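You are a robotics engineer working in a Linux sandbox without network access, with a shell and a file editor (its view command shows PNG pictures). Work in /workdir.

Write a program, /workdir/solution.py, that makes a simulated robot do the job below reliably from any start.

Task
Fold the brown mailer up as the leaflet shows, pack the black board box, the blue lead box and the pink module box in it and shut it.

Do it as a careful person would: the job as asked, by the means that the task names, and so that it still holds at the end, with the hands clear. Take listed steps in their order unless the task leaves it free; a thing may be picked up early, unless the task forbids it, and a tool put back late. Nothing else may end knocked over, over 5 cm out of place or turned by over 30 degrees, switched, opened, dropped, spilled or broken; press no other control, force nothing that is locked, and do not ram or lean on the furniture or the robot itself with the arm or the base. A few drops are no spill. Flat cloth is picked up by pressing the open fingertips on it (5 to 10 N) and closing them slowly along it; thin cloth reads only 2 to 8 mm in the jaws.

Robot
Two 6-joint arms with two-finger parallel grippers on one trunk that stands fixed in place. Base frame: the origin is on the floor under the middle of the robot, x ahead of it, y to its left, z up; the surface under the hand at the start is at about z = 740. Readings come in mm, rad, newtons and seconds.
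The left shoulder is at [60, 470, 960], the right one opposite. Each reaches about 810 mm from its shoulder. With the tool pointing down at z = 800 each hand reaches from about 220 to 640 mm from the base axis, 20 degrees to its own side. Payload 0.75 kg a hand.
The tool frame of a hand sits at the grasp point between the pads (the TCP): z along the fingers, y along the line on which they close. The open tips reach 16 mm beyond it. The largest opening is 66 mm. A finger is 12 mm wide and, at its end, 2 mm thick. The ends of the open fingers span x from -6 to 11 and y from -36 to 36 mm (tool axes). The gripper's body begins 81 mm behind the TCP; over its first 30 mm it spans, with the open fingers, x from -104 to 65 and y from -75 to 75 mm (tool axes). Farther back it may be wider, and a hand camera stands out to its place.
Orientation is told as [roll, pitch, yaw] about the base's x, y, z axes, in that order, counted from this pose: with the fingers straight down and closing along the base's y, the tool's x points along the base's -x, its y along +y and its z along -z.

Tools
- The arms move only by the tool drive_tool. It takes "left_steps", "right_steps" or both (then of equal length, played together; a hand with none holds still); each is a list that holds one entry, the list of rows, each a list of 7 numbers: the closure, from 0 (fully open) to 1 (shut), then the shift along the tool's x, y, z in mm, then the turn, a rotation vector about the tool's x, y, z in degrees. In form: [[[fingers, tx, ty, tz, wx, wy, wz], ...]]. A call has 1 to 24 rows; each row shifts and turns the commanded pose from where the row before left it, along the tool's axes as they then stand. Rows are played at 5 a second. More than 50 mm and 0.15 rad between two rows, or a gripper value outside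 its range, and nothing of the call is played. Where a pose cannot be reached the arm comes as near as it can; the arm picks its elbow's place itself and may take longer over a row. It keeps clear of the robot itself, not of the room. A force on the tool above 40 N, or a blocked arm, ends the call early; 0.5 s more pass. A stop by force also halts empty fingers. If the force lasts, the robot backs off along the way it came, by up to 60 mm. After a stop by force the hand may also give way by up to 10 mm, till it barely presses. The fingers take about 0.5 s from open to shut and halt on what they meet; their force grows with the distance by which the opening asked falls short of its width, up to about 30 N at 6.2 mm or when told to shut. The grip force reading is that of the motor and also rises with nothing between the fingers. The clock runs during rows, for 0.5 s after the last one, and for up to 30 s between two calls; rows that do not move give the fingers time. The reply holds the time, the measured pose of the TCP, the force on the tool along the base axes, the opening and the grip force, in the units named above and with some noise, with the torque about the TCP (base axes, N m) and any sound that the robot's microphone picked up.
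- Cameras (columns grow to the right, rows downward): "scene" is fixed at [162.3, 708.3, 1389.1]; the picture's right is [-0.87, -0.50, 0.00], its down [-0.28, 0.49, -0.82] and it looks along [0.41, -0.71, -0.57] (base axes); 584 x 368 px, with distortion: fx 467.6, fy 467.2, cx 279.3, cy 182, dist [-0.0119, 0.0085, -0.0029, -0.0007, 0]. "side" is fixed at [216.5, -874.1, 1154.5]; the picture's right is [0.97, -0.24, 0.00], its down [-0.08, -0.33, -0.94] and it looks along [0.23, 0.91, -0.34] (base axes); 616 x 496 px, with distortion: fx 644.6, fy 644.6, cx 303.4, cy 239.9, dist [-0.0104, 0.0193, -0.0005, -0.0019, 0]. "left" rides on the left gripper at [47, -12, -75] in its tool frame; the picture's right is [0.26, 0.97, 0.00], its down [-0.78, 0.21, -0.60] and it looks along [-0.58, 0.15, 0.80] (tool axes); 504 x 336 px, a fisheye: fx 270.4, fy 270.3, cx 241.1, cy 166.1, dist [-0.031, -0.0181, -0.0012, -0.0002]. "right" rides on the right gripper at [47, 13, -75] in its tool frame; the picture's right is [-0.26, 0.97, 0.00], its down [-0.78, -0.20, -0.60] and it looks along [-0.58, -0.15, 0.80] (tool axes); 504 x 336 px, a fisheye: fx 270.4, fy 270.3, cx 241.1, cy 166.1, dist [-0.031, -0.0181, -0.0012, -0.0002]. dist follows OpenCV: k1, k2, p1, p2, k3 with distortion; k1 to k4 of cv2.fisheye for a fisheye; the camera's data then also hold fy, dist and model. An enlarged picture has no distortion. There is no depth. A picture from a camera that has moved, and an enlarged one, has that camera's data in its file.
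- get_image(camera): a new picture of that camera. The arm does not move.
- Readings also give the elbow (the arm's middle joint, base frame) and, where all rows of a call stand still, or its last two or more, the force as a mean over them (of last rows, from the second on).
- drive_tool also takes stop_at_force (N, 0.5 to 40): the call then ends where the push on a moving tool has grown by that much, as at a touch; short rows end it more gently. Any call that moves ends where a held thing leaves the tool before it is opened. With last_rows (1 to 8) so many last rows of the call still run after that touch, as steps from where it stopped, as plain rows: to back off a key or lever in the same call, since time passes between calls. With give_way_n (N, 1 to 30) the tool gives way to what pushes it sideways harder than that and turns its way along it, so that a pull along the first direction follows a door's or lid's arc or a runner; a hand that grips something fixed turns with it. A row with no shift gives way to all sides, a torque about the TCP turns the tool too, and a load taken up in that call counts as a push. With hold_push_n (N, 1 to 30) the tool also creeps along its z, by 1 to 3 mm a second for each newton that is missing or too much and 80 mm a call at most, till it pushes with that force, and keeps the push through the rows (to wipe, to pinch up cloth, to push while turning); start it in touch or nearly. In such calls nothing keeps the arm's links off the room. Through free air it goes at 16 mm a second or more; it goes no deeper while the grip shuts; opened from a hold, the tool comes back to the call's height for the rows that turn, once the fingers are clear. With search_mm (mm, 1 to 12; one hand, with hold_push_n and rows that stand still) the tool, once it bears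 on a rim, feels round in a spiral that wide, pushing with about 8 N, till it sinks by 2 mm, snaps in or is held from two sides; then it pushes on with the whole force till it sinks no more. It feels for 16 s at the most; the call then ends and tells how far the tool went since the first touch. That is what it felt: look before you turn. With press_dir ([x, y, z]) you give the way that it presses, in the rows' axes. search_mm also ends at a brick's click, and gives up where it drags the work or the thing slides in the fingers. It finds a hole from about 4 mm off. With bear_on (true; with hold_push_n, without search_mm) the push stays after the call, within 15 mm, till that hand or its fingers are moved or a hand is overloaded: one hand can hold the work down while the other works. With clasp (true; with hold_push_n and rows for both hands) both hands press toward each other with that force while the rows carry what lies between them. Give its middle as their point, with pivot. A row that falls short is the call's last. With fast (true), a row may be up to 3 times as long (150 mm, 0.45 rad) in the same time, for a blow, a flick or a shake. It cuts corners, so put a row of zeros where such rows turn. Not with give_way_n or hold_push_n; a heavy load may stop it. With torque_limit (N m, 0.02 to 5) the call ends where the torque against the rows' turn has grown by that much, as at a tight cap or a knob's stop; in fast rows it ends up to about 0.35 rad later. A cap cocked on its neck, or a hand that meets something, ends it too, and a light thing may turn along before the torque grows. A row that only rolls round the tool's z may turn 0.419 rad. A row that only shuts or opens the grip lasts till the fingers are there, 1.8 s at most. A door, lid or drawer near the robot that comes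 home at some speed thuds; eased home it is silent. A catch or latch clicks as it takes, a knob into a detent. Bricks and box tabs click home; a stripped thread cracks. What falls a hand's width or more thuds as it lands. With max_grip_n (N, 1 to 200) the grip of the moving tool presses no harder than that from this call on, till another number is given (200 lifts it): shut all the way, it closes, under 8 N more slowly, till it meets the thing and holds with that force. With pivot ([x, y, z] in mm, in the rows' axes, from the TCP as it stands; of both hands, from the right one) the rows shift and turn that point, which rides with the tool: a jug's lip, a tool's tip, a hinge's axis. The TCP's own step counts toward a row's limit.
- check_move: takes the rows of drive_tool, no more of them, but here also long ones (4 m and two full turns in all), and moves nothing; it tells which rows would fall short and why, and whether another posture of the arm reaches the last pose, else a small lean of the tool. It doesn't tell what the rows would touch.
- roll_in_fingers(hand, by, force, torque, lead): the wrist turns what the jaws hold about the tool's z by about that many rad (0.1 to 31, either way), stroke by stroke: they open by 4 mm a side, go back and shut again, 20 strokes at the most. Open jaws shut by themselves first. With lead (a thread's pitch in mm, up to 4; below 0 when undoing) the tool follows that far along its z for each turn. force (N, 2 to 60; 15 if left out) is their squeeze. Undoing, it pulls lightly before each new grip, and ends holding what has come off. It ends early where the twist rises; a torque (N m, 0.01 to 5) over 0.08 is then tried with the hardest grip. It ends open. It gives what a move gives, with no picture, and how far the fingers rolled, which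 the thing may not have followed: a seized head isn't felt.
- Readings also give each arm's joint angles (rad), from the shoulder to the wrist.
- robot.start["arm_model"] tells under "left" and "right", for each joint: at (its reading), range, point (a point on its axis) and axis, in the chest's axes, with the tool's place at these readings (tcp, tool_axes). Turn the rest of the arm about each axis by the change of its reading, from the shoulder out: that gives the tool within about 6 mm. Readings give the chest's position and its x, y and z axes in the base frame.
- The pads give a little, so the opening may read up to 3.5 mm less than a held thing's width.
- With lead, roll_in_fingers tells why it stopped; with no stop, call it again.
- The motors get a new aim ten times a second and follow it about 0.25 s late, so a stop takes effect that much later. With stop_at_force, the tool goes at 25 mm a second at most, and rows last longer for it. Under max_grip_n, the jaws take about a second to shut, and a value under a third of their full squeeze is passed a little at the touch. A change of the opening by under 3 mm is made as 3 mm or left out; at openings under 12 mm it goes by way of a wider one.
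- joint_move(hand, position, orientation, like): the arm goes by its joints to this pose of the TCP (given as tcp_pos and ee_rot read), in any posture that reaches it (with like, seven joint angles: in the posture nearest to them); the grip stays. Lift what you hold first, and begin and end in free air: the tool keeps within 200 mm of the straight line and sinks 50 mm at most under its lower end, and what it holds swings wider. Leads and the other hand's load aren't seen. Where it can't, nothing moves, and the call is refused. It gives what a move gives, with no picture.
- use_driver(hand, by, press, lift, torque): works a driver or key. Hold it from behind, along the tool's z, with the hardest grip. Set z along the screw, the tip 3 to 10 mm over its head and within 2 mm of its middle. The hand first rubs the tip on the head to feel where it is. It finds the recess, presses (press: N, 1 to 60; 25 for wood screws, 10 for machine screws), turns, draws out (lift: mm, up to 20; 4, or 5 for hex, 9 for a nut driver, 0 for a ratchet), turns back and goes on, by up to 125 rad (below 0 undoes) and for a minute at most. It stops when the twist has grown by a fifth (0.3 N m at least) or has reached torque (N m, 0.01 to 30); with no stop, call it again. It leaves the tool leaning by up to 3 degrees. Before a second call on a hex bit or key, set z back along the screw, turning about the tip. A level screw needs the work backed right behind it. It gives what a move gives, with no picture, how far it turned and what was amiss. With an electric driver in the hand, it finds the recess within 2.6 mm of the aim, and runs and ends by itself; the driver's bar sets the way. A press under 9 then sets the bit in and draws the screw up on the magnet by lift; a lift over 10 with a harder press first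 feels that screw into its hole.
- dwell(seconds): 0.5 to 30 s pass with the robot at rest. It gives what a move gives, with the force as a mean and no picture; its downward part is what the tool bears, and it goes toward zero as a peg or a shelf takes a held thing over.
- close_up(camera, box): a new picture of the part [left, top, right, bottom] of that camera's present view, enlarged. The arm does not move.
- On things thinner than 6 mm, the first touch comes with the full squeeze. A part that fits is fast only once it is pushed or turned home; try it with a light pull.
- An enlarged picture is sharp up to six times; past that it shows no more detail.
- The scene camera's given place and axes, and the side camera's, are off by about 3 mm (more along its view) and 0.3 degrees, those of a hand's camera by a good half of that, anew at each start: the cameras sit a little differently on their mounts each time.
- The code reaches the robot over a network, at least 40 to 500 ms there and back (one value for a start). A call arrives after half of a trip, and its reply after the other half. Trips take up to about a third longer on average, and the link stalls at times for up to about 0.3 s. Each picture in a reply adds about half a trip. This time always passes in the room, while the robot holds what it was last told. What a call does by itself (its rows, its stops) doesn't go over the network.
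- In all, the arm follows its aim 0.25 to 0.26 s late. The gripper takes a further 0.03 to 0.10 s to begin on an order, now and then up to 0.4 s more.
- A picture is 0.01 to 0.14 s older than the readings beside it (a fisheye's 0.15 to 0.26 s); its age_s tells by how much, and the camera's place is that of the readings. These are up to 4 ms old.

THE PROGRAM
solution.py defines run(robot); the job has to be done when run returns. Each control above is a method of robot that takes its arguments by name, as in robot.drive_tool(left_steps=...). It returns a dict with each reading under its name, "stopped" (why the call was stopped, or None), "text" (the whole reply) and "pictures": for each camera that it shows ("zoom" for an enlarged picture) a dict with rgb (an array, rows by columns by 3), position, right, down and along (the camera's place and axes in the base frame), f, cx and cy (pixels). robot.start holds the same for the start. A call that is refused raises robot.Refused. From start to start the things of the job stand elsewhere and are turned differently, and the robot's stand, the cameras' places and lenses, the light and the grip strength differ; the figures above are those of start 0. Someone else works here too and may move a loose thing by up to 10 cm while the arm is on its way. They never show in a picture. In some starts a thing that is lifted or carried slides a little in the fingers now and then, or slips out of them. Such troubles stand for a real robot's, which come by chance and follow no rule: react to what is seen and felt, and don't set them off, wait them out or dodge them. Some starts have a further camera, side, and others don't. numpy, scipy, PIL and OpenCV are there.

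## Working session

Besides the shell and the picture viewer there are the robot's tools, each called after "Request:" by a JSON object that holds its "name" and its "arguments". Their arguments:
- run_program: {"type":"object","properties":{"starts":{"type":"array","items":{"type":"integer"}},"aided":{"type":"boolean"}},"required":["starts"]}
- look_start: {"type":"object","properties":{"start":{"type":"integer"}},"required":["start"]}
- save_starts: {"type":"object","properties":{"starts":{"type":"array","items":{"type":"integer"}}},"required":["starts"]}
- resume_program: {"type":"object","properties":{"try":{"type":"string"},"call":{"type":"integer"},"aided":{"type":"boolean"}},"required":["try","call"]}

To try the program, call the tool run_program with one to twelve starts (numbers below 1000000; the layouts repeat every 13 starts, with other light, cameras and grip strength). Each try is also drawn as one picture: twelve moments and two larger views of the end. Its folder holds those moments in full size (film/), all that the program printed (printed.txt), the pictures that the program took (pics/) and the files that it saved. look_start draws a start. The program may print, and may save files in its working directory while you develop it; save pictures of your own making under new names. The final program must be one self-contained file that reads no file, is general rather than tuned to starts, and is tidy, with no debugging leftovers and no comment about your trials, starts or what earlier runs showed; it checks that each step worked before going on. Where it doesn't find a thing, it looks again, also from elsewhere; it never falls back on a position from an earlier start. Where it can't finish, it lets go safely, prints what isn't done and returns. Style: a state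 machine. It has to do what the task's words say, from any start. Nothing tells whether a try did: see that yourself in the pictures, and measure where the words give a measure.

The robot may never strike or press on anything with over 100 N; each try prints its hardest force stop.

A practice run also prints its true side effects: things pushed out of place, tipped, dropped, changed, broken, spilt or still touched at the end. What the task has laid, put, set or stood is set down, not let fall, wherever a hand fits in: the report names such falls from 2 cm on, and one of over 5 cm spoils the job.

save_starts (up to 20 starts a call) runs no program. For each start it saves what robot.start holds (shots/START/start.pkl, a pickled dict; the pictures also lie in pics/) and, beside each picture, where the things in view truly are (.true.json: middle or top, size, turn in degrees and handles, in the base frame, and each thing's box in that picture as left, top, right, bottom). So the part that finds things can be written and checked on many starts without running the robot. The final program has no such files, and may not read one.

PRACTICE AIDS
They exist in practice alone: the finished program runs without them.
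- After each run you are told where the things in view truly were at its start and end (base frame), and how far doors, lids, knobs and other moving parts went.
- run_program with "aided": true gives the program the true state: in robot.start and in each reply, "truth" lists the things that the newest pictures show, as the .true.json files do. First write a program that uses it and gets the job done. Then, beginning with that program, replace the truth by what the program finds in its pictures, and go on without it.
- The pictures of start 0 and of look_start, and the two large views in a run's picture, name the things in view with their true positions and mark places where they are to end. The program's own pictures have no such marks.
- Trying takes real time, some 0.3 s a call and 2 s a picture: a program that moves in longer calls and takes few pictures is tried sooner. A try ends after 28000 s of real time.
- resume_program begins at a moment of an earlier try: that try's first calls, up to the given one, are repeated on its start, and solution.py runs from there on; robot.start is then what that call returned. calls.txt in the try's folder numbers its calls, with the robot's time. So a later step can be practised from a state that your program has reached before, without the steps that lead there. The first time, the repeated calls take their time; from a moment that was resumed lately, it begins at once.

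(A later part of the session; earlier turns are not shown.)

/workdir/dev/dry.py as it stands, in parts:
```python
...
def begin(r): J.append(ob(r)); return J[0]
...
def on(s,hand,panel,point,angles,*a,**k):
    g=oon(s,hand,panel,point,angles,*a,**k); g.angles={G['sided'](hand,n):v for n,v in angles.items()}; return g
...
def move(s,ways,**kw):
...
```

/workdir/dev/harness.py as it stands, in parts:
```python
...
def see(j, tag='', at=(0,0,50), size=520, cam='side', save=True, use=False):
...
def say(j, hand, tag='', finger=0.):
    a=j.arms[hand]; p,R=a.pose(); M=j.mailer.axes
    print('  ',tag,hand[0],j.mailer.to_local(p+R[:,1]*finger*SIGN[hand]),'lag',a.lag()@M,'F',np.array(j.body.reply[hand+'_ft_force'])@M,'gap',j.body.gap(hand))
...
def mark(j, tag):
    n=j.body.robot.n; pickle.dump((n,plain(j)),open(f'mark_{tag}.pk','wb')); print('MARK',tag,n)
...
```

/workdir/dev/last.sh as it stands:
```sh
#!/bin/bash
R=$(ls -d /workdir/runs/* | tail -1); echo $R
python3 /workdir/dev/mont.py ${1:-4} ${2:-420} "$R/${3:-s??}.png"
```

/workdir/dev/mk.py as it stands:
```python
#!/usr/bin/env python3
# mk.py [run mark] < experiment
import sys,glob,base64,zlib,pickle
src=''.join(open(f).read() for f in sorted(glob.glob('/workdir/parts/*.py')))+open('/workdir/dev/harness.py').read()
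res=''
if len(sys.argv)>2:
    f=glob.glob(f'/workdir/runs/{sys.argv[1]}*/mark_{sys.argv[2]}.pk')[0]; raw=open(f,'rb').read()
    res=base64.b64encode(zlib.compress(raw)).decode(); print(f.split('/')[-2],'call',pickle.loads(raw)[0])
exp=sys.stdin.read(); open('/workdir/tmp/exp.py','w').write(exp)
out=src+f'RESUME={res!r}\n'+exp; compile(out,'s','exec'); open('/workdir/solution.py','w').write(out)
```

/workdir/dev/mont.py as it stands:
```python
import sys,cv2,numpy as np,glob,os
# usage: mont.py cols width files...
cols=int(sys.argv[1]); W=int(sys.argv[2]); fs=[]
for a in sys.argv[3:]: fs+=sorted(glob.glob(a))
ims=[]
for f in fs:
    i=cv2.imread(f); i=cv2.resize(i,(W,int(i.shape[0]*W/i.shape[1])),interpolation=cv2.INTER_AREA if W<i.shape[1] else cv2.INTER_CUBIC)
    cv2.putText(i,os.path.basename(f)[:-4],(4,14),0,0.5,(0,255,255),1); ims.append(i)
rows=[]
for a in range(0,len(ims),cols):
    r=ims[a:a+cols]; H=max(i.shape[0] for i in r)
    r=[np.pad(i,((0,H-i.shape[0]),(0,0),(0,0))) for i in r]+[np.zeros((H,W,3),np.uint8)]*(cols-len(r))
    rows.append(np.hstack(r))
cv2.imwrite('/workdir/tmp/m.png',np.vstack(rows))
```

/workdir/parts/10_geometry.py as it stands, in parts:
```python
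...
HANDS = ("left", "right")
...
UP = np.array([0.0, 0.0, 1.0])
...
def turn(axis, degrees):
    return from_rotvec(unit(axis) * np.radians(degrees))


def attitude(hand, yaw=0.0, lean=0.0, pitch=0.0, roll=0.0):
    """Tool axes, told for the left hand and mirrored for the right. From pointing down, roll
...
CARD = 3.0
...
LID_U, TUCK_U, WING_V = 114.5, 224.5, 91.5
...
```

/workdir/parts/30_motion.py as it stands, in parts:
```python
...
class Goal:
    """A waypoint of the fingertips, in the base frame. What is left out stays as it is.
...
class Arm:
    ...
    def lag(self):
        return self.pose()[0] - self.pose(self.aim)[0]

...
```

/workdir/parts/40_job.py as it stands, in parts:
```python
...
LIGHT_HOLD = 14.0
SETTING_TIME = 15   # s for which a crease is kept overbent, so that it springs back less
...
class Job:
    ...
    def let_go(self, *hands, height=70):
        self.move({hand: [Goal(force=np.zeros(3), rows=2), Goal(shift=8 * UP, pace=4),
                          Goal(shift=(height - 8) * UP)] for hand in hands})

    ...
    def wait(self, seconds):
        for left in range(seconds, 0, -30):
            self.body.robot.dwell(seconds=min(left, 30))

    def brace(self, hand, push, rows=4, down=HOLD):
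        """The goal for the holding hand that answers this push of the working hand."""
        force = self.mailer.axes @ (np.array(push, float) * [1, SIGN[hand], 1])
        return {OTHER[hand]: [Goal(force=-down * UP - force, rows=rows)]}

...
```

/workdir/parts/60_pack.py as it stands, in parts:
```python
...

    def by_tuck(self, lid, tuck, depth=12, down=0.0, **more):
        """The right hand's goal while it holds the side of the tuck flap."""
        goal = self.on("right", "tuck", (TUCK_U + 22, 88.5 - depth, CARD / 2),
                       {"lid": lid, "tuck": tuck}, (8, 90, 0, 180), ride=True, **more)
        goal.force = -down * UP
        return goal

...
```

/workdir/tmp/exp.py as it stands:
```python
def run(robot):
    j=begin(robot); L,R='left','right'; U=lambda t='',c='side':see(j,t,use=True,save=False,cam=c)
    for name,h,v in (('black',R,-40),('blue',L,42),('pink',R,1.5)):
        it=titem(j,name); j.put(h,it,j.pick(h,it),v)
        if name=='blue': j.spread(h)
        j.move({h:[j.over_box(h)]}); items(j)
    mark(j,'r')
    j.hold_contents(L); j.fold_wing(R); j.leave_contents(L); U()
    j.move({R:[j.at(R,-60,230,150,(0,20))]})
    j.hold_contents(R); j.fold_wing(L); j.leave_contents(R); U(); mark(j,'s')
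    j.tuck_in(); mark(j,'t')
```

View /workdir/tmp/m.png

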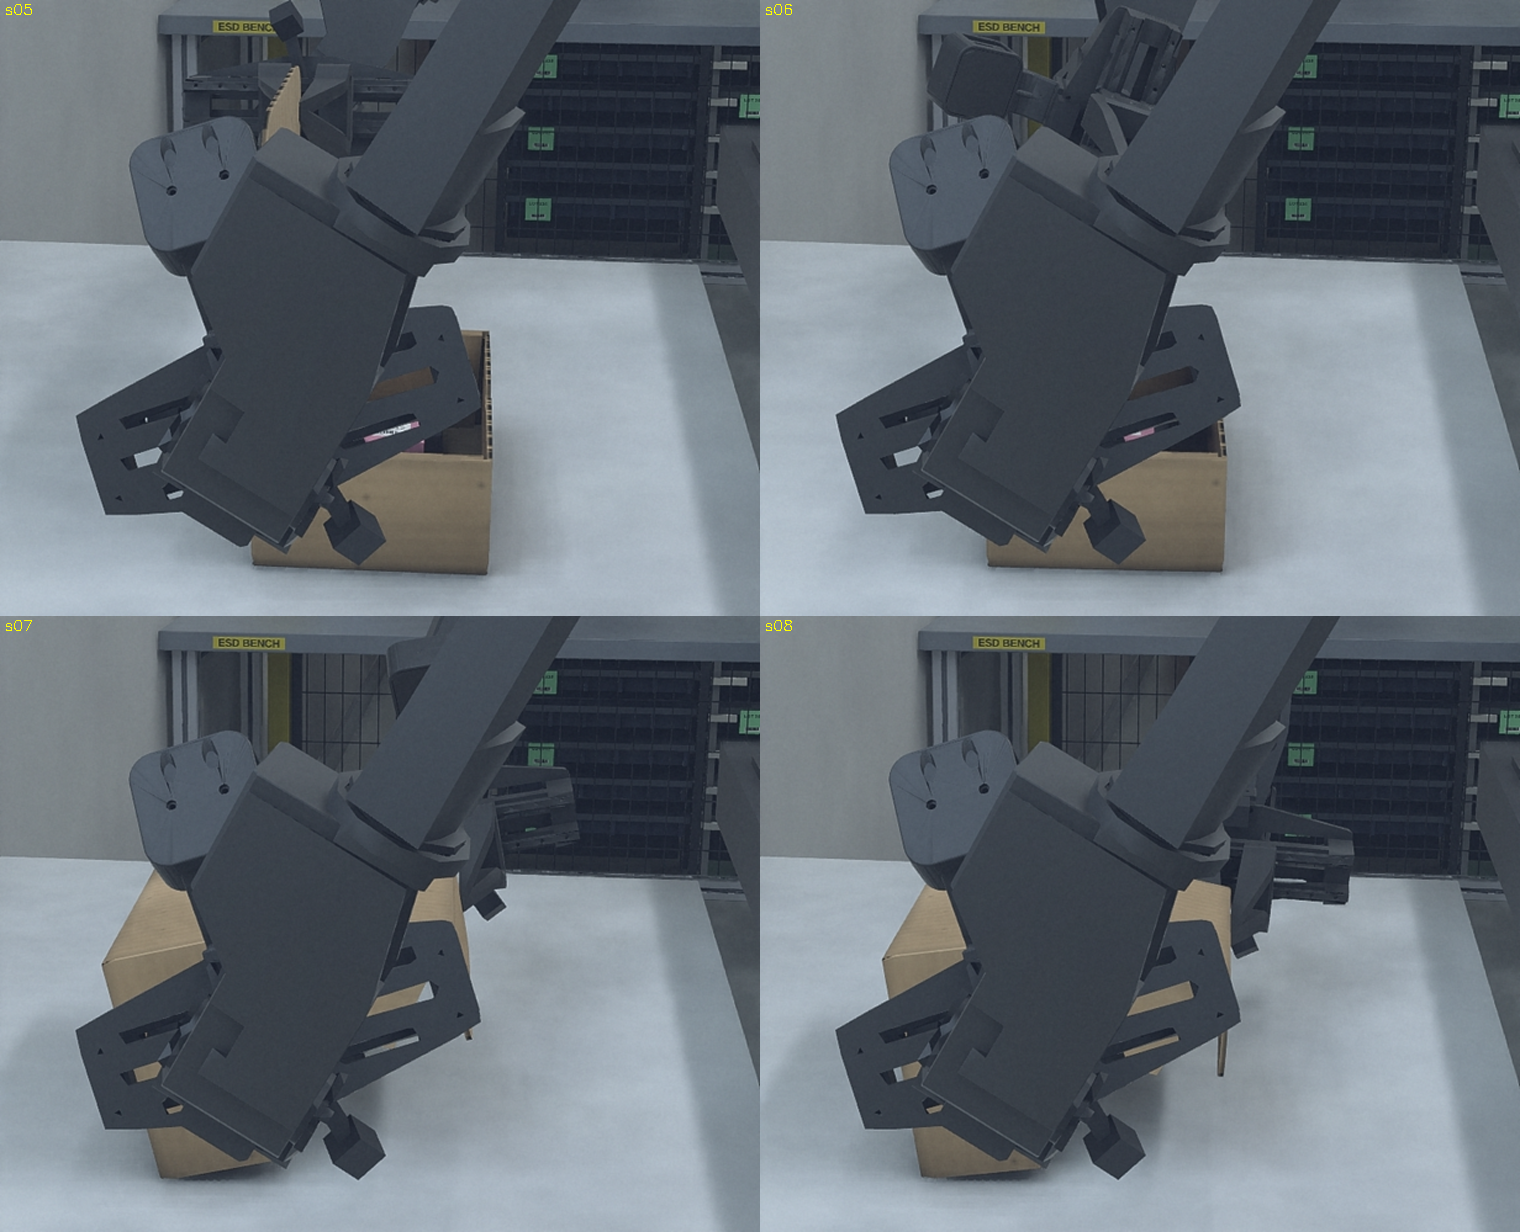

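```bash
cd /workdir && python3 - <<'E'
p='parts/60_pack.py'; s=open(p).read()
i=s.index('    def by_tuck(')
s=s[:i]+'''    def hold_rim(self, hand):
        """Pin a side wall with one fingertip on its top and the other outside it."""
        def at(v, z, **more):
            return self.at(hand, 10, v, z, (0, 55, 0), finger=-6.5, grip=0.8, **more)

        self.move({hand: [at(140, 100), at(112, 66)]}, settle=True)
        self.move({hand: [at(99.5, 66, pace=4)]}, settle=True)
        self.move({hand: [at(99.5, 60, pace=3), Goal(force=-LIGHT_HOLD * UP, rows=2)]})

    def on_tuck(self, lid, tuck, drag=0.0, press=0.0, off=0.0, **more):
        """Both hands' goals while the right fingertip bears on the outside of the tuck flap."""
        swing = lid + tuck
        pose = (0, np.interp(swing, [0, 50, 90], [38, 18, 5]),
                np.interp(swing, [40, 90, 150], [0, 20, 42]), 90)
        goal = self.on("right", "tuck", (TUCK_U + 38, -np.interp(swing, [0, 85], [10, 55]),
                                         -np.interp(swing, [0, 40], [6, 2]) - off),
                       {"lid": lid, "tuck": tuck}, pose, (drag, 0, press), grip=1.0, **more)
        goal.force = goal.force / [2, 2, 1.35]
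        return goal

    def lead_tuck(self, stations):
        """Go through (lid, tuck, drag, press) stations, with the left hand answering the push."""
        ways = {hand: [] for hand in HANDS}
        for first, last in zip(stations, stations[1:]):
            count = int(np.ceil(np.abs(np.subtract(last, first)).max() / 3))
            for station in np.linspace(first, last, count + 1)[1:]:
                goal = self.on_tuck(*station)
                ways["right"].append(goal)
                ways["left"].append(Goal(force=-LIGHT_HOLD * UP - goal.force * [1, 1, 0]))
        self.move(ways)
'''
open(p,'w').write(s)
E
cat > tmp/e.py <<'E'
def run(robot):
    j=begin(robot); L,R='left','right'; U=lambda t='',c='side':see(j,t,use=True,save=False,cam=c)
    def S(t,save=True): say(j,L); say(j,R); see(j,t,size=350,at=(0,0,70),cam='scene',save=save)
    j.move({R:[j.at(R,-20,200,250,(0,38,0,90))]})
    j.hold_rim(L); S('held')
    j.move({R:[j.on_tuck(0,0,off=14,shift=45*UP),j.on_tuck(0,0,off=14)]},settle=True)
    j.lead_tuck([(0,0,0,0),(3,0,0,1.3),(45,0,0,1.3)]); S('45',False)
    j.lead_tuck([(45,0,0,1.3),(88,0,0,1.3)]); S('88'); mark(j,'t')
    j.lead_tuck([(88,0,0,1.3),(88,10,0,3),(87,30,0,4.2),(83,60,-.5,4.5)]); S('t60',False)
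    j.lead_tuck([(83,60,-.5,4.5),(78,75,-1,4.7),(70,86,-1.2,4.7)]); S('t86')
    j.lead_tuck([(70,86,-1.2,4.7),(56,102,-.7,4.7),(54,114,0,4.7)]); S('t114'); mark(j,'u')
    j.lead_tuck([(54,114,0,4.7),(60,115,1,4.5),(68,113,1.6,4.5)]); S('in'); mark(j,'v')
    j.move({R:[j.on_tuck(68,100,off=4,rows=4),j.on_tuck(68,100,off=30,shift=20*UP)],**j.brace(R,(0,0,0),down=LIGHT_HOLD)}); S('off')
E
python3 dev/mk.py 047 s < tmp/e.py && python3 dev/dry.py -v | cut -c1-230; cat dev/clr.py
```

```text
047_start5 call 406
run:4 {'r': array([ 19.,   3., 106.,  41.,  66.,  90.])}
run:5>hold_rim:1135 {'l': array([ 31.,  36., 108.,  90.,  45., -52.])}
run:5>hold_rim:1136 {'l': array([ 33.,  37., 106.,  90.,  44., -50.])}
run:5>hold_rim:1137 {'l': array([ 33.,  38., 106.,  91.,  44., -51.])}
run:6 {'r': array([ 37.,  42.,  54.,  34.,  65., 115.])}
run:7>lead_tuck:1159 r-tuck[0-14/15 28] {'l': array([ 33.,  38., 106.,  91.,  44., -51.]), 'r': array([ 54.,  33.,  71.,  13.,  61., 137.])}
run:8>lead_tuck:1159 lim 7 r-tuck[0-14/15 7] {'l': array([ 33.,  38., 106.,  91.,  44., -51.]), 'r': array([ 69.,  41.,  75., -19.,  53., 168.])}
DRY FAIL Trouble('the place [312.  29. 804.] is out of reach') [('run', 9), ('lead_tuck', 1159), ('plan', 526), ('leg', 549)]
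# gripper model and clearances (tool frame: origin at the fingertips, body at z<0)
import numpy as np,glob,pickle
def _box(xs,ys,ds,st=9):
    g=[np.linspace(a,b,max(2,int(abs(b-a)/st)+1)) for a,b in(xs,ys,ds)]
    P=np.stack(np.meshgrid(*g),-1).reshape(-1,3); on=sum((P[:,i]==g[i][0])|(P[:,i]==g[i][-1]) for i in range(3))>0
    return P[on]*[1,1,-1]
BODY=np.vstack([_box((-30,30),(-75,75),(97,125)),_box((-104,-30),(-22,22),(97,150)),_box((30,65),(-25,25),(85,108)),_box((-30,30),(-28,28),(125,250),14)])
_F=[]
for d in [0,2,4,7,10,13,16,20,24,28,32,36,40,45,50,55,60,66,72,80,88]:
    t=min(d,70)/70; x0,x1=-5.5-24.5*t,5.5+17.5*t; y0,y1=.087*min(d,60),2+.466*min(d,60)
    _F+=[(x,y,-d) for x in np.linspace(x0,x1,3+int(d/8)) for y in(y0,y1)]+[(x,(y0+y1)/2,-d) for x in(x0,x1)]
FING=np.array(_F)
def fingers(grip): 
    F=FING+[0,33*(1-grip),0]; return np.vstack([F,F*[1,-1,1]])
def panel_dist(G,m,P):
    out={}
    for n,(rot,sh) in m.frames().items():
        L=(P-sh)@rot; poly=np.array(G['PANELS'][n][3],float); a=poly; b=np.roll(poly,-1,0)
        lo,hi=poly.min(0)-30,poly.max(0)+30; k=np.where((abs(L[:,2])<32)&(L[:,:2]>lo).all(1)&(L[:,:2]<hi).all(1))[0]
        if not len(k): continue
        q=L[k,None,:2]; e=b-a; t=np.clip(((q-a)*e).sum(-1)/((e*e).sum(-1)+1e-9),0,1); dd=np.linalg.norm(q-a-t[...,None]*e,axis=-1).min(1)
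        cr=((a[:,1]>q[...,1])!=(b[:,1]>q[...,1]))&(q[...,0]<a[:,0]+(q[...,1]-a[:,1])*e[:,0]/(e[:,1]+1e-9)); dd[cr.sum(1)%2==1]=0
        D=np.hypot(dd,np.maximum(abs(L[k,2]-1.5)-1.5,0)); near=k[D<1.5]
        out[n]=(D.min(),k[D.argmin()],near)
    return out
def load():
    G={'__name__':'s'}; exec(''.join(open(f).read() for f in sorted(glob.glob('/workdir/parts/*.py'))),G); G['START']=pickle.load(open('/workdir/shots/5/start.pkl','rb')); return G
```

```bash
cd /workdir && sed -i 's/\[0, 20, 42\]), 90)/[0, 20, 42]), -90)/; s/-np.interp(swing, \[0, 40\], \[6, 2\])/-np.interp(swing, [0, 30], [11, 2])/' parts/60_pack.py && sed -i 's/(0,38,0,90)/(0,38,0,-90)/' tmp/e.py && python3 dev/mk.py 047 s < tmp/e.py && python3 dev/dry.py -v | cut -c1-230 | sed "s/'l': array([^)]*), //"
```

```text
047_start5 call 406
run:4 {'r': array([ 19.,   3., 106.,  41.,  66., -90.])}
run:5>hold_rim:1135 {'l': array([ 31.,  36., 108.,  90.,  45., -52.])}
run:5>hold_rim:1136 {'l': array([ 33.,  37., 106.,  90.,  44., -50.])}
run:5>hold_rim:1137 {'l': array([ 33.,  38., 106.,  91.,  44., -51.])}
run:6 {'r': array([ 37.,  43.,  51.,  34.,  66., -65.])}
run:7>lead_tuck:1159 r-tuck[0-14/15 24] {'r': array([ 54.,  33.,  71.,  13.,  61., -43.])}
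run:8>lead_tuck:1159 r-tuck[0-14/15 7] {'r': array([ 69.,  41.,  75., -19.,  53., -12.])}
run:9>lead_tuck:1159 plate 7 {'r': array([ 75.,  45.,  80., -51.,  50.,  17.])}
run:10>lead_tuck:1159 plate 8 {'r': array([ 74.,  44.,  80., -53.,  52.,  17.])}
run:11>lead_tuck:1159 {'r': array([ 72.,  43.,  77., -50.,  52.,  11.])}
run:12>lead_tuck:1159 {'r': array([ 72.,  45.,  78., -53.,  51.,  15.])}
run:13 r-tuck[0-1/6 10] {'r': array([ 77.,  40.,  81., -51.,  55.,  16.]), 'l': array([ 33.,  38., 106.,  91.,  44., -51.])}
dry ok
```

```bash
cd /workdir && sed -i 's/np.interp(swing, \[40, 90, 150\], \[0, 20, 42\])/np.interp(swing, [40, 90, 155, 168], [0, 15, 32, 42])/' parts/60_pack.py && python3 dev/mk.py 047 s < tmp/e.py && python3 dev/dry.py | cut -c1-230
```

```text
047_start5 call 406
run:7>lead_tuck:1159 r-tuck[0-14/15 24]
run:8>lead_tuck:1159 r-tuck[0-14/15 7]
run:13 r-tuck[0-1/6 10]
dry ok
```

Request:
{"name": "resume_program", "arguments": {"try": "047_start5", "call": 406, "aided": true}}

```text
start 5: the program ran to its end; ended at 1063 s after 29 calls; force stops 0; side effects: sample mailer flap is still touched; sample mailer left roll is still touched; picture: runs/048_start5/film.png
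truly, at the start (base frame, mm): brown mailer middle [322.0, 14.0, 741.0], turned -84.0 degrees; black board box middle [491.0, -435.0, 749.0], turned 21.0 degrees; brown mailer inside top [326.0, 15.0, 743.0], turned -84.0 degrees; blue lead box middle [567.0, 263.0, 750.0], turned -77.0 degrees; pink module box middle [413.0, -306.0, 757.0], turned 126.0 degrees; brown mailer back wall middle [407.0, 23.0, 741.0], turned to -0.0 degrees (shut 90.0, open 0.0); brown mailer left outer wall middle [308.0, 146.0, 741.0], turned to -0.0 degrees (shut 90.0, open 0.0); brown mailer left back ear middle [393.0, 147.0, 741.0], turned to 0.0 degrees (shut 90.0, open 0.0); brown mailer right inner wall middle [342.0, -181.0, 741.0], turned to 0.0 degrees (shut 90.0, open 0.0); brown mailer right wall top middle [339.0, -150.0, 741.0], turned to 0.0 degrees (shut 90.0, open 0.0); brown mailer front wall middle [237.0, 6.0, 741.0], turned to 0.0 degrees (shut 90.0, open 0.0); brown mailer left wall top middle [305.0, 178.0, 741.0], turned to 0.0 degrees (shut 90.0, open 0.0); brown mailer right outer wall middle [335.0, -118.0, 741.0], turned to -0.0 degrees (shut 90.0, open 0.0); brown mailer left front ear middle [225.0, 130.0, 741.0], turned to -0.0 degrees (shut 90.0, open 0.0); brown mailer lid middle [490.0, 32.0, 741.0], turned to -0.0 degrees (shut 90.0, open 0.0); brown mailer right back ear middle [418.0, -101.0, 741.0], turned to 0.0 degrees (shut 90.0, open 0.0)
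truly, at the end (base frame, mm): brown mailer middle [404.0, -22.0, 741.0], turned -88.0 degrees; black board box middle [412.0, -76.0, 752.0], turned 5.0 degrees; brown mailer inside top [408.0, -22.0, 743.0], turned -88.0 degrees; blue lead box middle [406.0, 31.0, 753.0], turned 0.0 degrees; pink module box middle [409.0, -22.0, 760.0], turned -177.0 degrees; brown mailer left wall top middle [400.0, 78.0, 799.0], turned to 94.7 degrees (shut 90.0, open 0.0); brown mailer left lid wing middle [396.0, 70.0, 796.0], turned to 89.8 degrees (shut 90.0, open 0.0); brown mailer left outer wall middle [400.0, 81.0, 771.0], turned to 89.7 degrees (shut 90.0, open 0.0); brown mailer left inner wall middle [400.0, 75.0, 770.0], turned to 85.8 degrees (shut 90.0, open 0.0); brown mailer tuck flap middle [329.0, -25.0, 833.0], turned to 15.9 degrees (shut 90.0, open 0.0); brown mailer front wall middle [348.0, -24.0, 770.0], turned to 90.6 degrees (shut 90.0, open 0.0); brown mailer lid middle [407.0, -22.0, 816.0], turned to 71.4 degrees (shut 90.0, open 0.0); brown mailer back wall middle [460.0, -20.0, 771.0], turned to 91.3 degrees (shut 90.0, open 0.0); brown mailer right lid wing middle [404.0, -114.0, 796.0], turned to 89.9 degrees (shut 90.0, open 0.0); brown mailer right front ear middle [377.0, -123.0, 769.0], turned to 89.5 degrees (shut 90.0, open 0.0); brown mailer right wall top middle [409.0, -122.0, 799.0], turned to 92.2 degrees (shut 90.0, open 0.0)
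truly, parts that move: brown mailer back wall turns from 90 (shut) to 0 (open) degrees: -0 at the start, -0 to 91.3 on the way, 91.3 at the end; brown mailer left outer wall turns from 90 (shut) to 0 (open) degrees: -0 at the start, -0 to 89.7 on the way, 89.7 at the end; brown mailer left back ear turns from 90 (shut) to 0 (open) degrees: 0 at the start, 0 to 89.5 on the way, 89.5 at the end; brown mailer right inner wall turns from 90 (shut) to 0 (open) degrees: 0 at the start, 0 to 87 on the way, 87 at the end; brown mailer right wall top turns from 90 (shut) to 0 (open) degrees: 0 at the start, 0 to 92.5 on the way, 92.2 at the end; brown mailer front wall turns from 90 (shut) to 0 (open) degrees: 0 at the start, 0 to 91.3 on the way, 90.6 at the end; brown mailer left wall top turns from 90 (shut) to 0 (open) degrees: 0 at the start, 0 to 94.7 on the way, 94.7 at the end; brown mailer right outer wall turns from 90 (shut) to 0 (open) degrees: -0 at the start, -0 to 89.5 on the way, 89.5 at the end
    l [ 12.6 102.8  55.9] lag [ 2.6 -0.5  1.2] F [ 1.5 -2.8 22.9] gap 16.1
    r [ -18.7 -200.5  253.1] lag [ 1.3 -0.5  3.1] F [-0.7 -0.6 -0.6] gap 0.0
T 0 held (404.0, -23.0, 742.0, 2.0, 0) back=89 front=90 LBE=90 LI=87 LO=90 LR=93 LW=90 RI=87 RO=88 RR=92 RW=90
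    l [ 12.7 102.7  55.9] lag [ 2.7 -0.6  1.2] F [ 1.4 -2.7 21.9] gap 16.1
    r [-37.4  33.2 170.9] lag [ 3.8 -0.7  1.6] F [3.8 3.  1.9] gap 0.0
T  45 (403.0, -23.0, 741.0, 2.0, 0) back=91 front=90 LI=86 LO=90 LR=94 LW=90 lid=40 RFE=90 RO=90 RR=92 RW=90 tuck=4
    l [ 12.2 102.6  56.3] lag [ 2.3 -0.7  1.7] F [ 3.2 -3.2 23. ] gap 16.1
    r [-83.7  52.3  71.5] lag [ 5.8 -2.7 -0.6] F [-1.4 -4.6  1.9] gap 0.0
T 1 88 (403.0, -23.0, 742.0, 2.0, 0) back=91 front=90 LI=86 LO=90 LR=94 LW=90 lid=84 RFE=90 RO=90 RR=92 RW=90 tuck=3
MARK t 425
    l [ 12.4 103.1  56.1] lag [ 2.4 -0.1  1.4] F [ 7.  -2.3 23.5] gap 16.1
    r [-79.6  52.7  46.8] lag [-2.5 -2.3 -1.5] F [-8.3 -3.6  5.9] gap 0.0
T  t60 (403.0, -23.0, 741.0, 2.0, 0) back=91 front=91 LI=86 LO=90 LR=94 LW=90 lid=87 RFE=90 RI=87 RO=89 RR=91 RW=90 tuck=36
    l [ 11.6 103.1  56.1] lag [ 1.6 -0.1  1.4] F [ 6.6 -1.2 22. ] gap 15.6
    r [-45.   49.   72.4] lag [18.8 -6.   5.2] F [-0.1  0.9 -1.4] gap 0.0
T 2 t86 (404.0, -22.0, 741.0, 2.0, 0) back=90 front=91 LI=86 LO=90 LR=95 LW=90 lid=84 RFE=90 RO=90 RR=92 RW=90 tuck=16
    l [ 12.4 103.8  56.1] lag [2.4 0.5 1.4] F [ 6.2 -3.  22.3] gap 15.8
    r [-21.6  47.2  93.4] lag [19.8 -7.8  3. ] F [1.4 0.2 1.6] gap 0.0
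T 3 t114 (404.0, -22.0, 741.0, 2.0, 0) back=90 front=91 LI=86 LO=90 LR=95 LW=90 lid=70 RI=87 RO=90 RR=92 RW=90 tuck=16
MARK u 431
    l [ 12.  103.6  56.3] lag [2.  0.4 1.7] F [ 5.2 -2.3 21.4] gap 15.8
    r [-26.4  45.6  67.2] lag [20.2 -9.4  1.7] F [ 0.6 -0.5  2. ] gap 0.0
T 4 in (404.0, -22.0, 741.0, 2.0, 0) back=91 front=91 LI=86 LO=90 LR=95 LW=90 lid=86 RFE=90 RO=90 RR=92 RW=90 tuck=16
MARK v 433
    l [ 11.5 102.7  56.6] lag [ 1.5 -0.5  1.9] F [ 0.8 -1.3 22.1] gap 15.6
    r [-80.2  55.8  96.6] lag [4.1 0.8 2.3] F [ 1.8  4.  -1.4] gap 0.0
T 5 off (404.0, -22.0, 741.0, 2.0, 0) back=91 front=91 LI=86 LO=90 LR=95 LW=90 lid=71 RFE=90 RO=90 RR=92 RW=90 tuck=16
```

```bash
cd /workdir && dev/last.sh 3 560 's0[0-5]'
```

```text
/workdir/runs/048_start5
```

View /workdir/tmp/m.png

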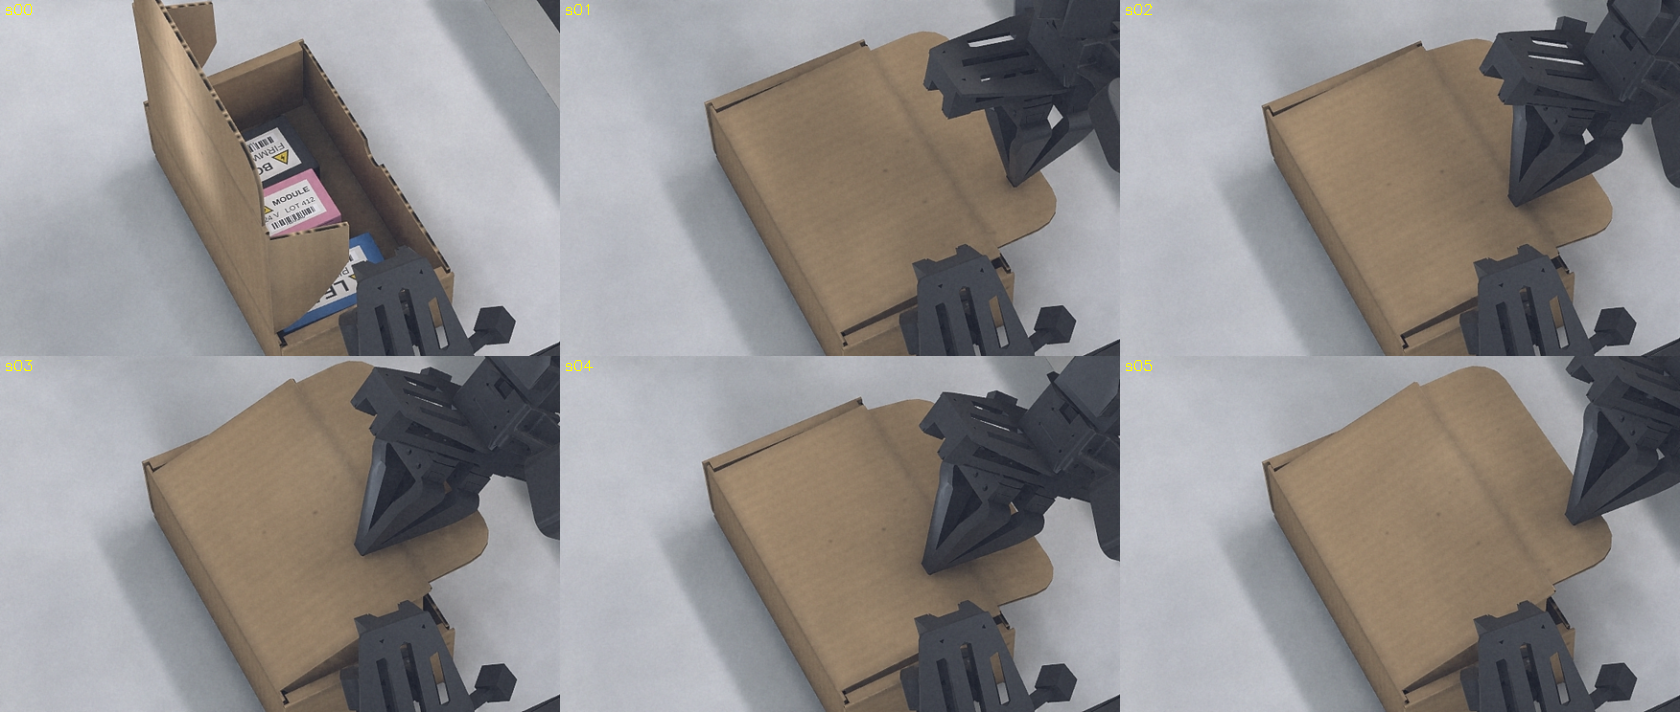

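```bash
cd /workdir && python3 - <<'E'
p='parts/60_pack.py'; s=open(p).read()
i=s.index('    def on_tuck(')
s=s[:i]+'''    def crease_tuck(self):
        """Take the tuck flap by its edge and bend it forward while the lid stays upright."""
        def held(tuck, reach=32, slack=0, **more):
            goal = self.on("right", "tuck", (TUCK_U + reach, 0, CARD / 2), {"lid": 1, "tuck": tuck},
                           **more)
            goal.axes = (self.mailer.axes @ turn([0, -1, 0], tuck + slack)
                         @ attitude("right", 0, 30, 0, -90))
            return goal

        self.move({"right": [self.at("right", -10, 200, 260, (0, 30, 0, -90), grip=0.5),
                             held(0, 75)]}, settle=True)
        self.move({"right": [held(0, pace=10)]}, settle=True)
        self.move({"right": [Goal(grip=1.0, rows=4),
                             *(held(a, slack=min(a, 8)) for a in range(4, 93, 4))]})
        self.wait(SETTING_TIME)
        say(self,'right','tuck'); see(self,'bent',size=400,at=(0,0,100),cam='scene')
        self.move({"right": [*(held(a) for a in range(90, 54, -6)), Goal(grip=0.6, rows=3),
                             held(54, 75, pace=15)]})

    def on_tuck(self, lid, tuck, drag=0.0, press=0.0, off=0.0, **more):
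        """The goal of the right fingertip while it bears on the outside of the tuck flap."""
        swing = lid + tuck
        pose = (0, np.interp(swing, [60, 120], [24, 5]),
                np.interp(swing, [60, 90, 168], [0, 12, 42]), -90)
        goal = self.on("right", "tuck", (TUCK_U + 40, -40, -2 - off),
                       {"lid": lid, "tuck": tuck}, pose, (drag, 0, press), grip=1.0, **more)
        goal.force = goal.force / [2, 2, 1.35]
        return goal

    def lead_tuck(self, stations):
        """Go through (lid, tuck, drag, press) stations, pushing harder where the hand trails."""
        extra = np.zeros(3)
        for first, last in zip(stations, stations[1:]):
            ways = {hand: [] for hand in HANDS}
            count = max(4, int(np.abs(np.subtract(last, first)).max() / 3))
            for station in np.linspace(first, last, count + 1)[1:]:
                goal = self.on_tuck(*station)
                goal.force += extra
                ways["right"].append(goal)
                ways["left"].append(Goal(force=-LIGHT_HOLD * UP - goal.force * [1, 1, 0]))
            self.move(ways)
            extra -= self.arms["right"].lag() * [0.08, 0.05, 0.15]
            say(self,'right',str(extra)); see(self,str(last),size=350,at=(0,0,70),cam='scene',save=last[0]>44)

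    def press_lid(self):
        def on_lid(lid, off=0, **more):
            return self.on("right", "lid", (TUCK_U - 16, -20, -off), {"lid": lid}, (0, 10, 5, -90), **more)

        self.move({"right": [self.on_tuck(69, 104, off=4, rows=4),
                             self.on_tuck(64, 96, off=22, shift=8 * UP, pace=6), on_lid(55, 20)],
                   **self.brace("right", (0, 0, 0), down=LIGHT_HOLD)})
        see(self,'off',size=350,at=(0,0,70),cam='scene')
        self.move({"right": [on_lid(a, push=(0, 0, np.interp(a, [60, 90], [0, 7])))
                             for a in range(58, 93, 2)]})
        self.wait(SETTING_TIME)
        say(self,'right'); see(self,'home',size=350,at=(0,0,70),cam='scene')
        self.let_go(*HANDS)
'''
open(p,'w').write(s)
E
cat > tmp/e.py <<'E'
def run(robot):
    j=begin(robot); L,R='left','right'; U=lambda t='',c='side':see(j,t,use=True,save=False,cam=c)
    def S(t,save=True): see(j,t,size=350,at=(0,0,70),cam='scene',save=save)
    j.hold_rim(L); j.crease_tuck(); S('set'); mark(j,'t')
    j.move({R:[j.on_tuck(2,54,off=45),j.on_tuck(2,54,off=12)]},settle=True)
    j.lead_tuck([(2,54,0,0,12),(2,56,0,1,0),(10,75,-1,3.5,0),(22,95,-.5,5,0),(35,112,0,5.5,0),(45,118,.5,5.5,0),(55,117,1.3,5,0),(69,113,1.8,4.5,0)]); mark(j,'v')
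    j.press_lid(); S('free'); j.wait(30); S('later')
E
python3 dev/mk.py 047 s < tmp/e.py && python3 dev/dry.py -v | cut -c1-230 | sed "s/'l': array([^)]*)//"
```

```text
047_start5 call 406
run:4>hold_rim:1135 {}
run:4>hold_rim:1136 {}
run:4>hold_rim:1137 {}
run:4>crease_tuck:1148 {'r': array([ 40.,  39.,  49.,  24.,  75., -56.])}
run:4>crease_tuck:1150 {'r': array([ 40.,  39.,  57.,  26.,  68., -59.])}
run:4>crease_tuck:1151 q5 13 jump 28 r-tuck[0-28/29 32] {'r': array([  60.,   43.,  110., -151.,   75.,   71.])}
run:4>crease_tuck:1155 r-tuck[0-6/13 32] {'r': array([ 60.,  16., 108., -94.,  20.,  36.])}
run:5 jump 31 {'r': array([ 46.,  45.,  44.,  18.,  76., -48.])}
run:6>lead_tuck:1179 {, 'r': array([ 47.,  43.,  49.,  18.,  72., -49.])}
run:6>lead_tuck:1179 {, 'r': array([ 54.,  38.,  60.,   2.,  64., -38.])}
run:6>lead_tuck:1179 {, 'r': array([ 62.,  39.,  65., -19.,  62., -22.])}
run:6>lead_tuck:1179 {, 'r': array([ 67.,  38.,  76., -37.,  53.,  -4.])}
run:6>lead_tuck:1179 {, 'r': array([ 70.,  40.,  80., -48.,  51.,   8.])}
run:6>lead_tuck:1179 {, 'r': array([ 71.,  41.,  82., -52.,  50.,  14.])}
run:6>lead_tuck:1179 {, 'r': array([ 72.,  44.,  83., -55.,  49.,  18.])}
run:7>press_lid:1187 r-tuck[0-13/16 10] r-lid[13-13/16 10] {'r': array([ 53.,  42.,  60.,   3.,  68., -40.]), }
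run:7>press_lid:1191 r-lid[0-17/18 7] {'r': array([ 56.,  43.,  73.,   2.,  54., -37.])}
press_lid:1195>let_go:735 {, 'r': array([ 56.,  38.,  68.,   2.,  64., -37.])}
dry ok
```

```bash
cd /workdir && for cfg in "10 45" "52 30" "62 40"; do set -- $cfg; sed -i -E "s/\(TUCK_U \+ reach, [0-9]+, CARD/(TUCK_U + reach, $2, CARD/; s/attitude\(\"right\", 0, [0-9]+, 0, -90\)/attitude(\"right\", 0, $1, 0, -90)/" parts/60_pack.py; python3 dev/mk.py 047 s < tmp/e.py >/dev/null; echo $cfg; python3 dev/dry.py -v | grep -E "crease|run:5|FAIL" | cut -c1-230 | sed "s/'l': array([^)]*)//"; done
```

```text
10 45
run:4>crease_tuck:1148 jump 22 {'r': array([ 42.,  46.,  31.,   8.,  98., -49.])}
run:4>crease_tuck:1150 {'r': array([ 42.,  43.,  44.,   8.,  87., -51.])}
run:4>crease_tuck:1151 plate 11 r-tuck[0-28/29 24] {'r': array([  65.,   44.,  107., -127.,   83.,   65.])}
run:4>crease_tuck:1155 r-tuck[0-6/13 24] {'r': array([ 64.,  17., 104., -69.,  43.,  15.])}
run:5 jump 22 {'r': array([ 46.,  45.,  44.,  18.,  76., -48.])}
52 30
run:4>crease_tuck:1148 {'r': array([ 31.,  28.,  78.,  55.,  58., -85.])}
run:4>crease_tuck:1150 {'r': array([ 31.,  31.,  82.,  59.,  55., -92.])}
DRY FAIL Trouble('the place [446. -52. 936.] is out of reach') [('run', 4), ('crease_tuck', 1151), ('plan', 526), ('leg', 549)]
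62 40
run:4>crease_tuck:1148 {'r': array([  28.,   27.,   85.,   70.,   58., -101.])}
run:4>crease_tuck:1150 {'r': array([  28.,   31.,   88.,   75.,   56., -108.])}
DRY FAIL Trouble('the place [446. -62. 936.] is out of reach') [('run', 4), ('crease_tuck', 1151), ('plan', 526), ('leg', 549)]
```

```bash
cd /workdir && for cfg in "18 45 -90" "58 35 90"; do set -- $cfg; sed -i -E "s/\(TUCK_U \+ reach, [0-9]+, CARD/(TUCK_U + reach, $2, CARD/; s/attitude\(\"right\", 0, [0-9]+, 0, -?90\)/attitude(\"right\", 0, $1, 0, $3)/" parts/60_pack.py; python3 dev/mk.py 047 s < tmp/e.py >/dev/null; echo $cfg; python3 dev/dry.py -v | grep -E "crease|run:5|FAIL" | cut -c1-230 | sed "s/'l': array([^)]*)//"; done
```

```text
18 45 -90
run:4>crease_tuck:1148 {'r': array([ 40.,  38.,  46.,  14.,  85., -53.])}
run:4>crease_tuck:1150 {'r': array([ 40.,  38.,  55.,  15.,  77., -55.])}
run:4>crease_tuck:1151 jump 14 r-tuck[0-28/29 24] {'r': array([  62.,   42.,  113., -138.,   81.,   69.])}
run:4>crease_tuck:1155 r-tuck[0-6/13 24] {'r': array([ 61.,  13., 110., -78.,  32.,  21.])}
run:5 jump 23 {'r': array([ 46.,  45.,  44.,  18.,  76., -48.])}
58 35 90
run:4>crease_tuck:1148 {'r': array([29., 28., 82., 64., 58., 85.])}
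run:4>crease_tuck:1150 {'r': array([29., 31., 86., 68., 55., 78.])}
run:4>crease_tuck:1151 r-tuck[0-28/29 45] r-RW[25-28/29 60] {'r': array([ 40.,  38., 119., 159.,  74., -91.])}
run:4>crease_tuck:1155 r-tuck[0-6/13 45] r-RW[0-2/13 60] {'r': array([ 41.,  15., 121., 136.,  35., -28.])}
run:5 {'r': array([ 46.,  45.,  44.,  18.,  76., -48.])}
```

```bash
cd /workdir && sed -i -E "s/\(TUCK_U \+ reach, [0-9]+, CARD/(TUCK_U + reach, 40, CARD/; s/attitude\(\"right\", 0, [0-9]+, 0, -?90\)/attitude(\"right\", 0, 18, 0, -90)/; s/range\(4, 93, 4\)/range(3, 94, 3)/" parts/60_pack.py; python3 dev/mk.py 047 s < tmp/e.py; python3 dev/dry.py | cut -c1-200
```

```text
047_start5 call 406
run:4>crease_tuck:1148 jump 15
run:4>crease_tuck:1151 plate 15 r-tuck[0-34/35 24]
run:4>crease_tuck:1155 r-tuck[0-6/13 24]
run:5 jump 23
run:7>press_lid:1187 r-tuck[0-13/16 10] r-lid[13-13/16 10]
run:7>press_lid:1191 r-lid[0-17/18 7]
dry ok
```

Request:
{"name": "resume_program", "arguments": {"try": "047_start5", "call": 406, "aided": true}}

```text
start 5: the program ran to its end; ended at 1146 s after 47 calls; force stops 0; side effects: none; picture: runs/049_start5/film.png
truly, at the start (base frame, mm): brown mailer middle [322.0, 14.0, 741.0], turned -84.0 degrees; black board box middle [491.0, -435.0, 749.0], turned 21.0 degrees; brown mailer inside top [326.0, 15.0, 743.0], turned -84.0 degrees; blue lead box middle [567.0, 263.0, 750.0], turned -77.0 degrees; pink module box middle [413.0, -306.0, 757.0], turned 126.0 degrees; brown mailer back wall middle [407.0, 23.0, 741.0], turned to -0.0 degrees (shut 90.0, open 0.0); brown mailer left outer wall middle [308.0, 146.0, 741.0], turned to -0.0 degrees (shut 90.0, open 0.0); brown mailer left back ear middle [393.0, 147.0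, 741.0], turned to 0.0 degrees (shut 90.0, open 0.0); brown mailer right inner wall middle [342.0, -181.0, 741.0], turned to 0.0 degrees (shut 90.0, open 0.0); brown mailer right wall top middle [339.0, -150.0, 741.0], turned to 0.0 degrees (shut 90.0, open 0.0); brown mailer front wall middle [237.0, 6.0, 741.0], turned to 0.0 degrees (shut 90.0, open 0.0); brown mailer left wall top middle [305.0, 178.0, 741.0], turned to 0.0 degrees (shut 90.0, open 0.0); brown mailer right outer wall middle [335.0, -118.0, 741.0], turned to -0.0 degrees (shut 90.0, open 0.0); brown mailer left front ear middle [225.0, 130.0, 741.0], turned to -0.0 degrees (shut 90.0, open 0.0); brown mailer lid middle [490.0, 32.0, 741.0], turned to -0.0 degrees (shut 90.0, open 0.0); brown mailer right back ear middle [418.0, -101.0, 741.0], turned to 0.0 degrees (shut 90.0, open 0.0)
truly, at the end (base frame, mm): brown mailer middle [417.0, -22.0, 741.0], turned -86.0 degrees; black board box middle [425.0, -76.0, 752.0], turned 6.0 degrees; brown mailer inside top [421.0, -22.0, 743.0], turned -86.0 degrees; blue lead box middle [417.0, 31.0, 753.0], turned 2.0 degrees; pink module box middle [421.0, -23.0, 760.0], turned -175.0 degrees; brown mailer left lid wing middle [438.0, 71.0, 851.0], turned to 89.7 degrees (shut 90.0, open 0.0); brown mailer tuck flap middle [432.0, -21.0, 908.0], turned to 80.5 degrees (shut 90.0, open 0.0); brown mailer left wall top middle [410.0, 78.0, 799.0], turned to 93.5 degrees (shut 90.0, open 0.0); brown mailer lid middle [466.0, -19.0, 854.0], turned to 9.8 degrees (shut 90.0, open 0.0); brown mailer left outer wall middle [410.0, 81.0, 771.0], turned to 89.5 degrees (shut 90.0, open 0.0); brown mailer left inner wall middle [410.0, 74.0, 771.0], turned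 to 85.8 degrees (shut 90.0, open 0.0); brown mailer left back ear middle [442.0, 80.0, 770.0], turned to 89.5 degrees (shut 90.0, open 0.0); brown mailer front wall middle [360.0, -26.0, 770.0], turned to 89.7 degrees (shut 90.0, open 0.0); brown mailer right lid wing middle [451.0, -112.0, 851.0], turned to 89.9 degrees (shut 90.0, open 0.0); brown mailer right wall top middle [424.0, -122.0, 799.0], turned to 92.3 degrees (shut 90.0, open 0.0); brown mailer back wall middle [474.0, -18.0, 771.0], turned to 89.1 degrees (shut 90.0, open 0.0)
truly, parts that move: brown mailer back wall turns from 90 (shut) to 0 (open) degrees: -0 at the start, -0 to 91.3 on the way, 89.1 at the end; brown mailer left outer wall turns from 90 (shut) to 0 (open) degrees: -0 at the start, -0 to 89.7 on the way, 89.5 at the end; brown mailer left back ear turns from 90 (shut) to 0 (open) degrees: 0 at the start, 0 to 89.5 on the way, 89.5 at the end; brown mailer right inner wall turns from 90 (shut) to 0 (open) degrees: 0 at the start, 0 to 86.9 on the way, 86.9 at the end; brown mailer right wall top turns from 90 (shut) to 0 (open) degrees: 0 at the start, 0 to 92.4 on the way, 92.3 at the end; brown mailer front wall turns from 90 (shut) to 0 (open) degrees: 0 at the start, 0 to 89.7 on the way, 89.7 at the end; brown mailer left wall top turns from 90 (shut) to 0 (open) degrees: 0 at the start, 0 to 95 on the way, 93.5 at the end; brown mailer right outer wall turns from 90 (shut) to 0 (open) degrees: -0 at the start, -0 to 89.5 on the way, 89.5 at the end
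   tuck r [ 27.2 -37.8 167.1] lag [-0.   2.2 -1. ] F [-3.  -2.6  0.9] gap 1.9
T 0 bent (405.0, -23.0, 743.0, 3.0, 1) back=88 front=90 LBE=90 LI=85 LO=90 LR=95 LW=90 lid=3 RO=91 RR=92 RW=90 tuck=98
T 1 set (405.0, -22.0, 742.0, 3.0, 0) back=89 front=90 LBE=90 LI=85 LO=90 LR=95 LW=90 lid=4 RO=90 RR=92 RW=90 tuck=58
MARK t 427
   [-0.1  0.   0. ] r [ 26.8  39.2 194.2] lag [ 1.  -0.8 -0.3] F [5.6 5.5 0.6] gap 0.0
T  (2, 56, 0, 1, 0) (405.0, -22.0, 741.0, 3.0, 0) back=89 front=90 LBE=90 LI=85 LO=90 LR=95 LW=90 lid=4 RO=90 RR=92 RW=90 tuck=58
   [-0.3  0.1 -0.2] r [  5.7  38.4 177.9] lag [ 3.  -1.6  1.5] F [3.5 5.4 1.5] gap 0.0
T  (10, 75, -1, 3.5, 0) (405.0, -22.0, 741.0, 3.0, 0) back=91 front=90 LBE=90 LI=85 LO=90 LR=95 LW=90 lid=10 RO=90 RR=92 RW=90 tuck=71
   [-0.6  0.2 -0.4] r [-14.3  38.2 149.7] lag [ 3.7 -1.8  1.1] F [-1.   1.1  4.8] gap 0.0
T  (22, 95, -0.5, 5, 0) (405.0, -22.0, 741.0, 3.0, 0) back=91 front=90 LBE=90 LI=85 LO=90 LR=95 LW=90 lid=21 RO=90 RR=92 RW=90 tuck=95
   [-1.1  0.3 -0.8] r [-22.5  38.  123.4] lag [ 5.6 -2.   3. ] F [-2.1 -0.   6.1] gap 0.0
T  (35, 112, 0, 5.5, 0) (405.0, -22.0, 741.0, 3.0, 0) back=91 front=90 LBE=90 LI=85 LO=90 LR=95 LW=90 lid=33 RO=90 RR=92 RW=90 tuck=116
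   [-1.8  0.6 -0.1] r [-24.4  33.3  97.8] lag [ 9.2 -6.7 -4.7] F [ 0.6 -0.5  0.3] gap 0.0
T 2 (45, 118, 0.5, 5.5, 0) (405.0, -22.0, 742.0, 3.0, 0) back=91 front=90 LBE=90 LI=85 LO=90 LR=95 LW=90 lid=12 RO=90 RR=92 RW=90 tuck=64
   [-2.2  0.7  0.1] r [-36.1  38.   84.9] lag [ 4.2 -2.  -1.2] F [1.  0.8 1.4] gap 0.0
T 3 (55, 117, 1.3, 5, 0) (405.0, -22.0, 741.0, 3.0, 0) back=91 front=90 LBE=90 LI=85 LO=90 LR=95 LW=90 lid=12 RO=90 RR=92 RW=90 tuck=64
   [-2.3  0.6  0.2] r [-45.3  41.3  60.7] lag [ 1.4  1.3 -1. ] F [0.1 1.2 1.7] gap 0.0
T 4 (69, 113, 1.8, 4.5, 0) (405.0, -22.0, 741.0, 3.0, 0) back=91 front=90 LBE=90 LI=85 LO=90 LR=95 LW=90 lid=12 RFE=90 RO=90 RR=92 tuck=64
MARK v 444
T 5 off (405.0, -22.0, 741.0, 3.0, 0) back=89 front=90 LBE=90 LI=85 LO=90 LR=95 LW=90 RO=90 RR=92 RW=90 tuck=64
    r [-35.7  22.6  66.5] lag [0.3 2.7 6.3] F [-4.6 -1.7 13.3] gap 0.0
T 6 home (405.0, -22.0, 741.0, 3.0, 0) back=88 front=90 LBE=90 LI=85 LO=90 LR=95 LW=90 lid=12 RFE=90 RO=90 RR=92 tuck=134
T 7 free (417.0, -22.0, 741.0, 4.0, 0) back=89 front=90 LBE=90 LI=86 LO=90 LR=94 LW=90 lid=10 RO=90 RR=92 RW=90 tuck=80
T 8 later (417.0, -22.0, 741.0, 4.0, 0) back=89 front=90 LBE=90 LI=86 LO=90 LR=94 LW=90 lid=10 RO=90 RR=92 RW=90 tuck=80
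```

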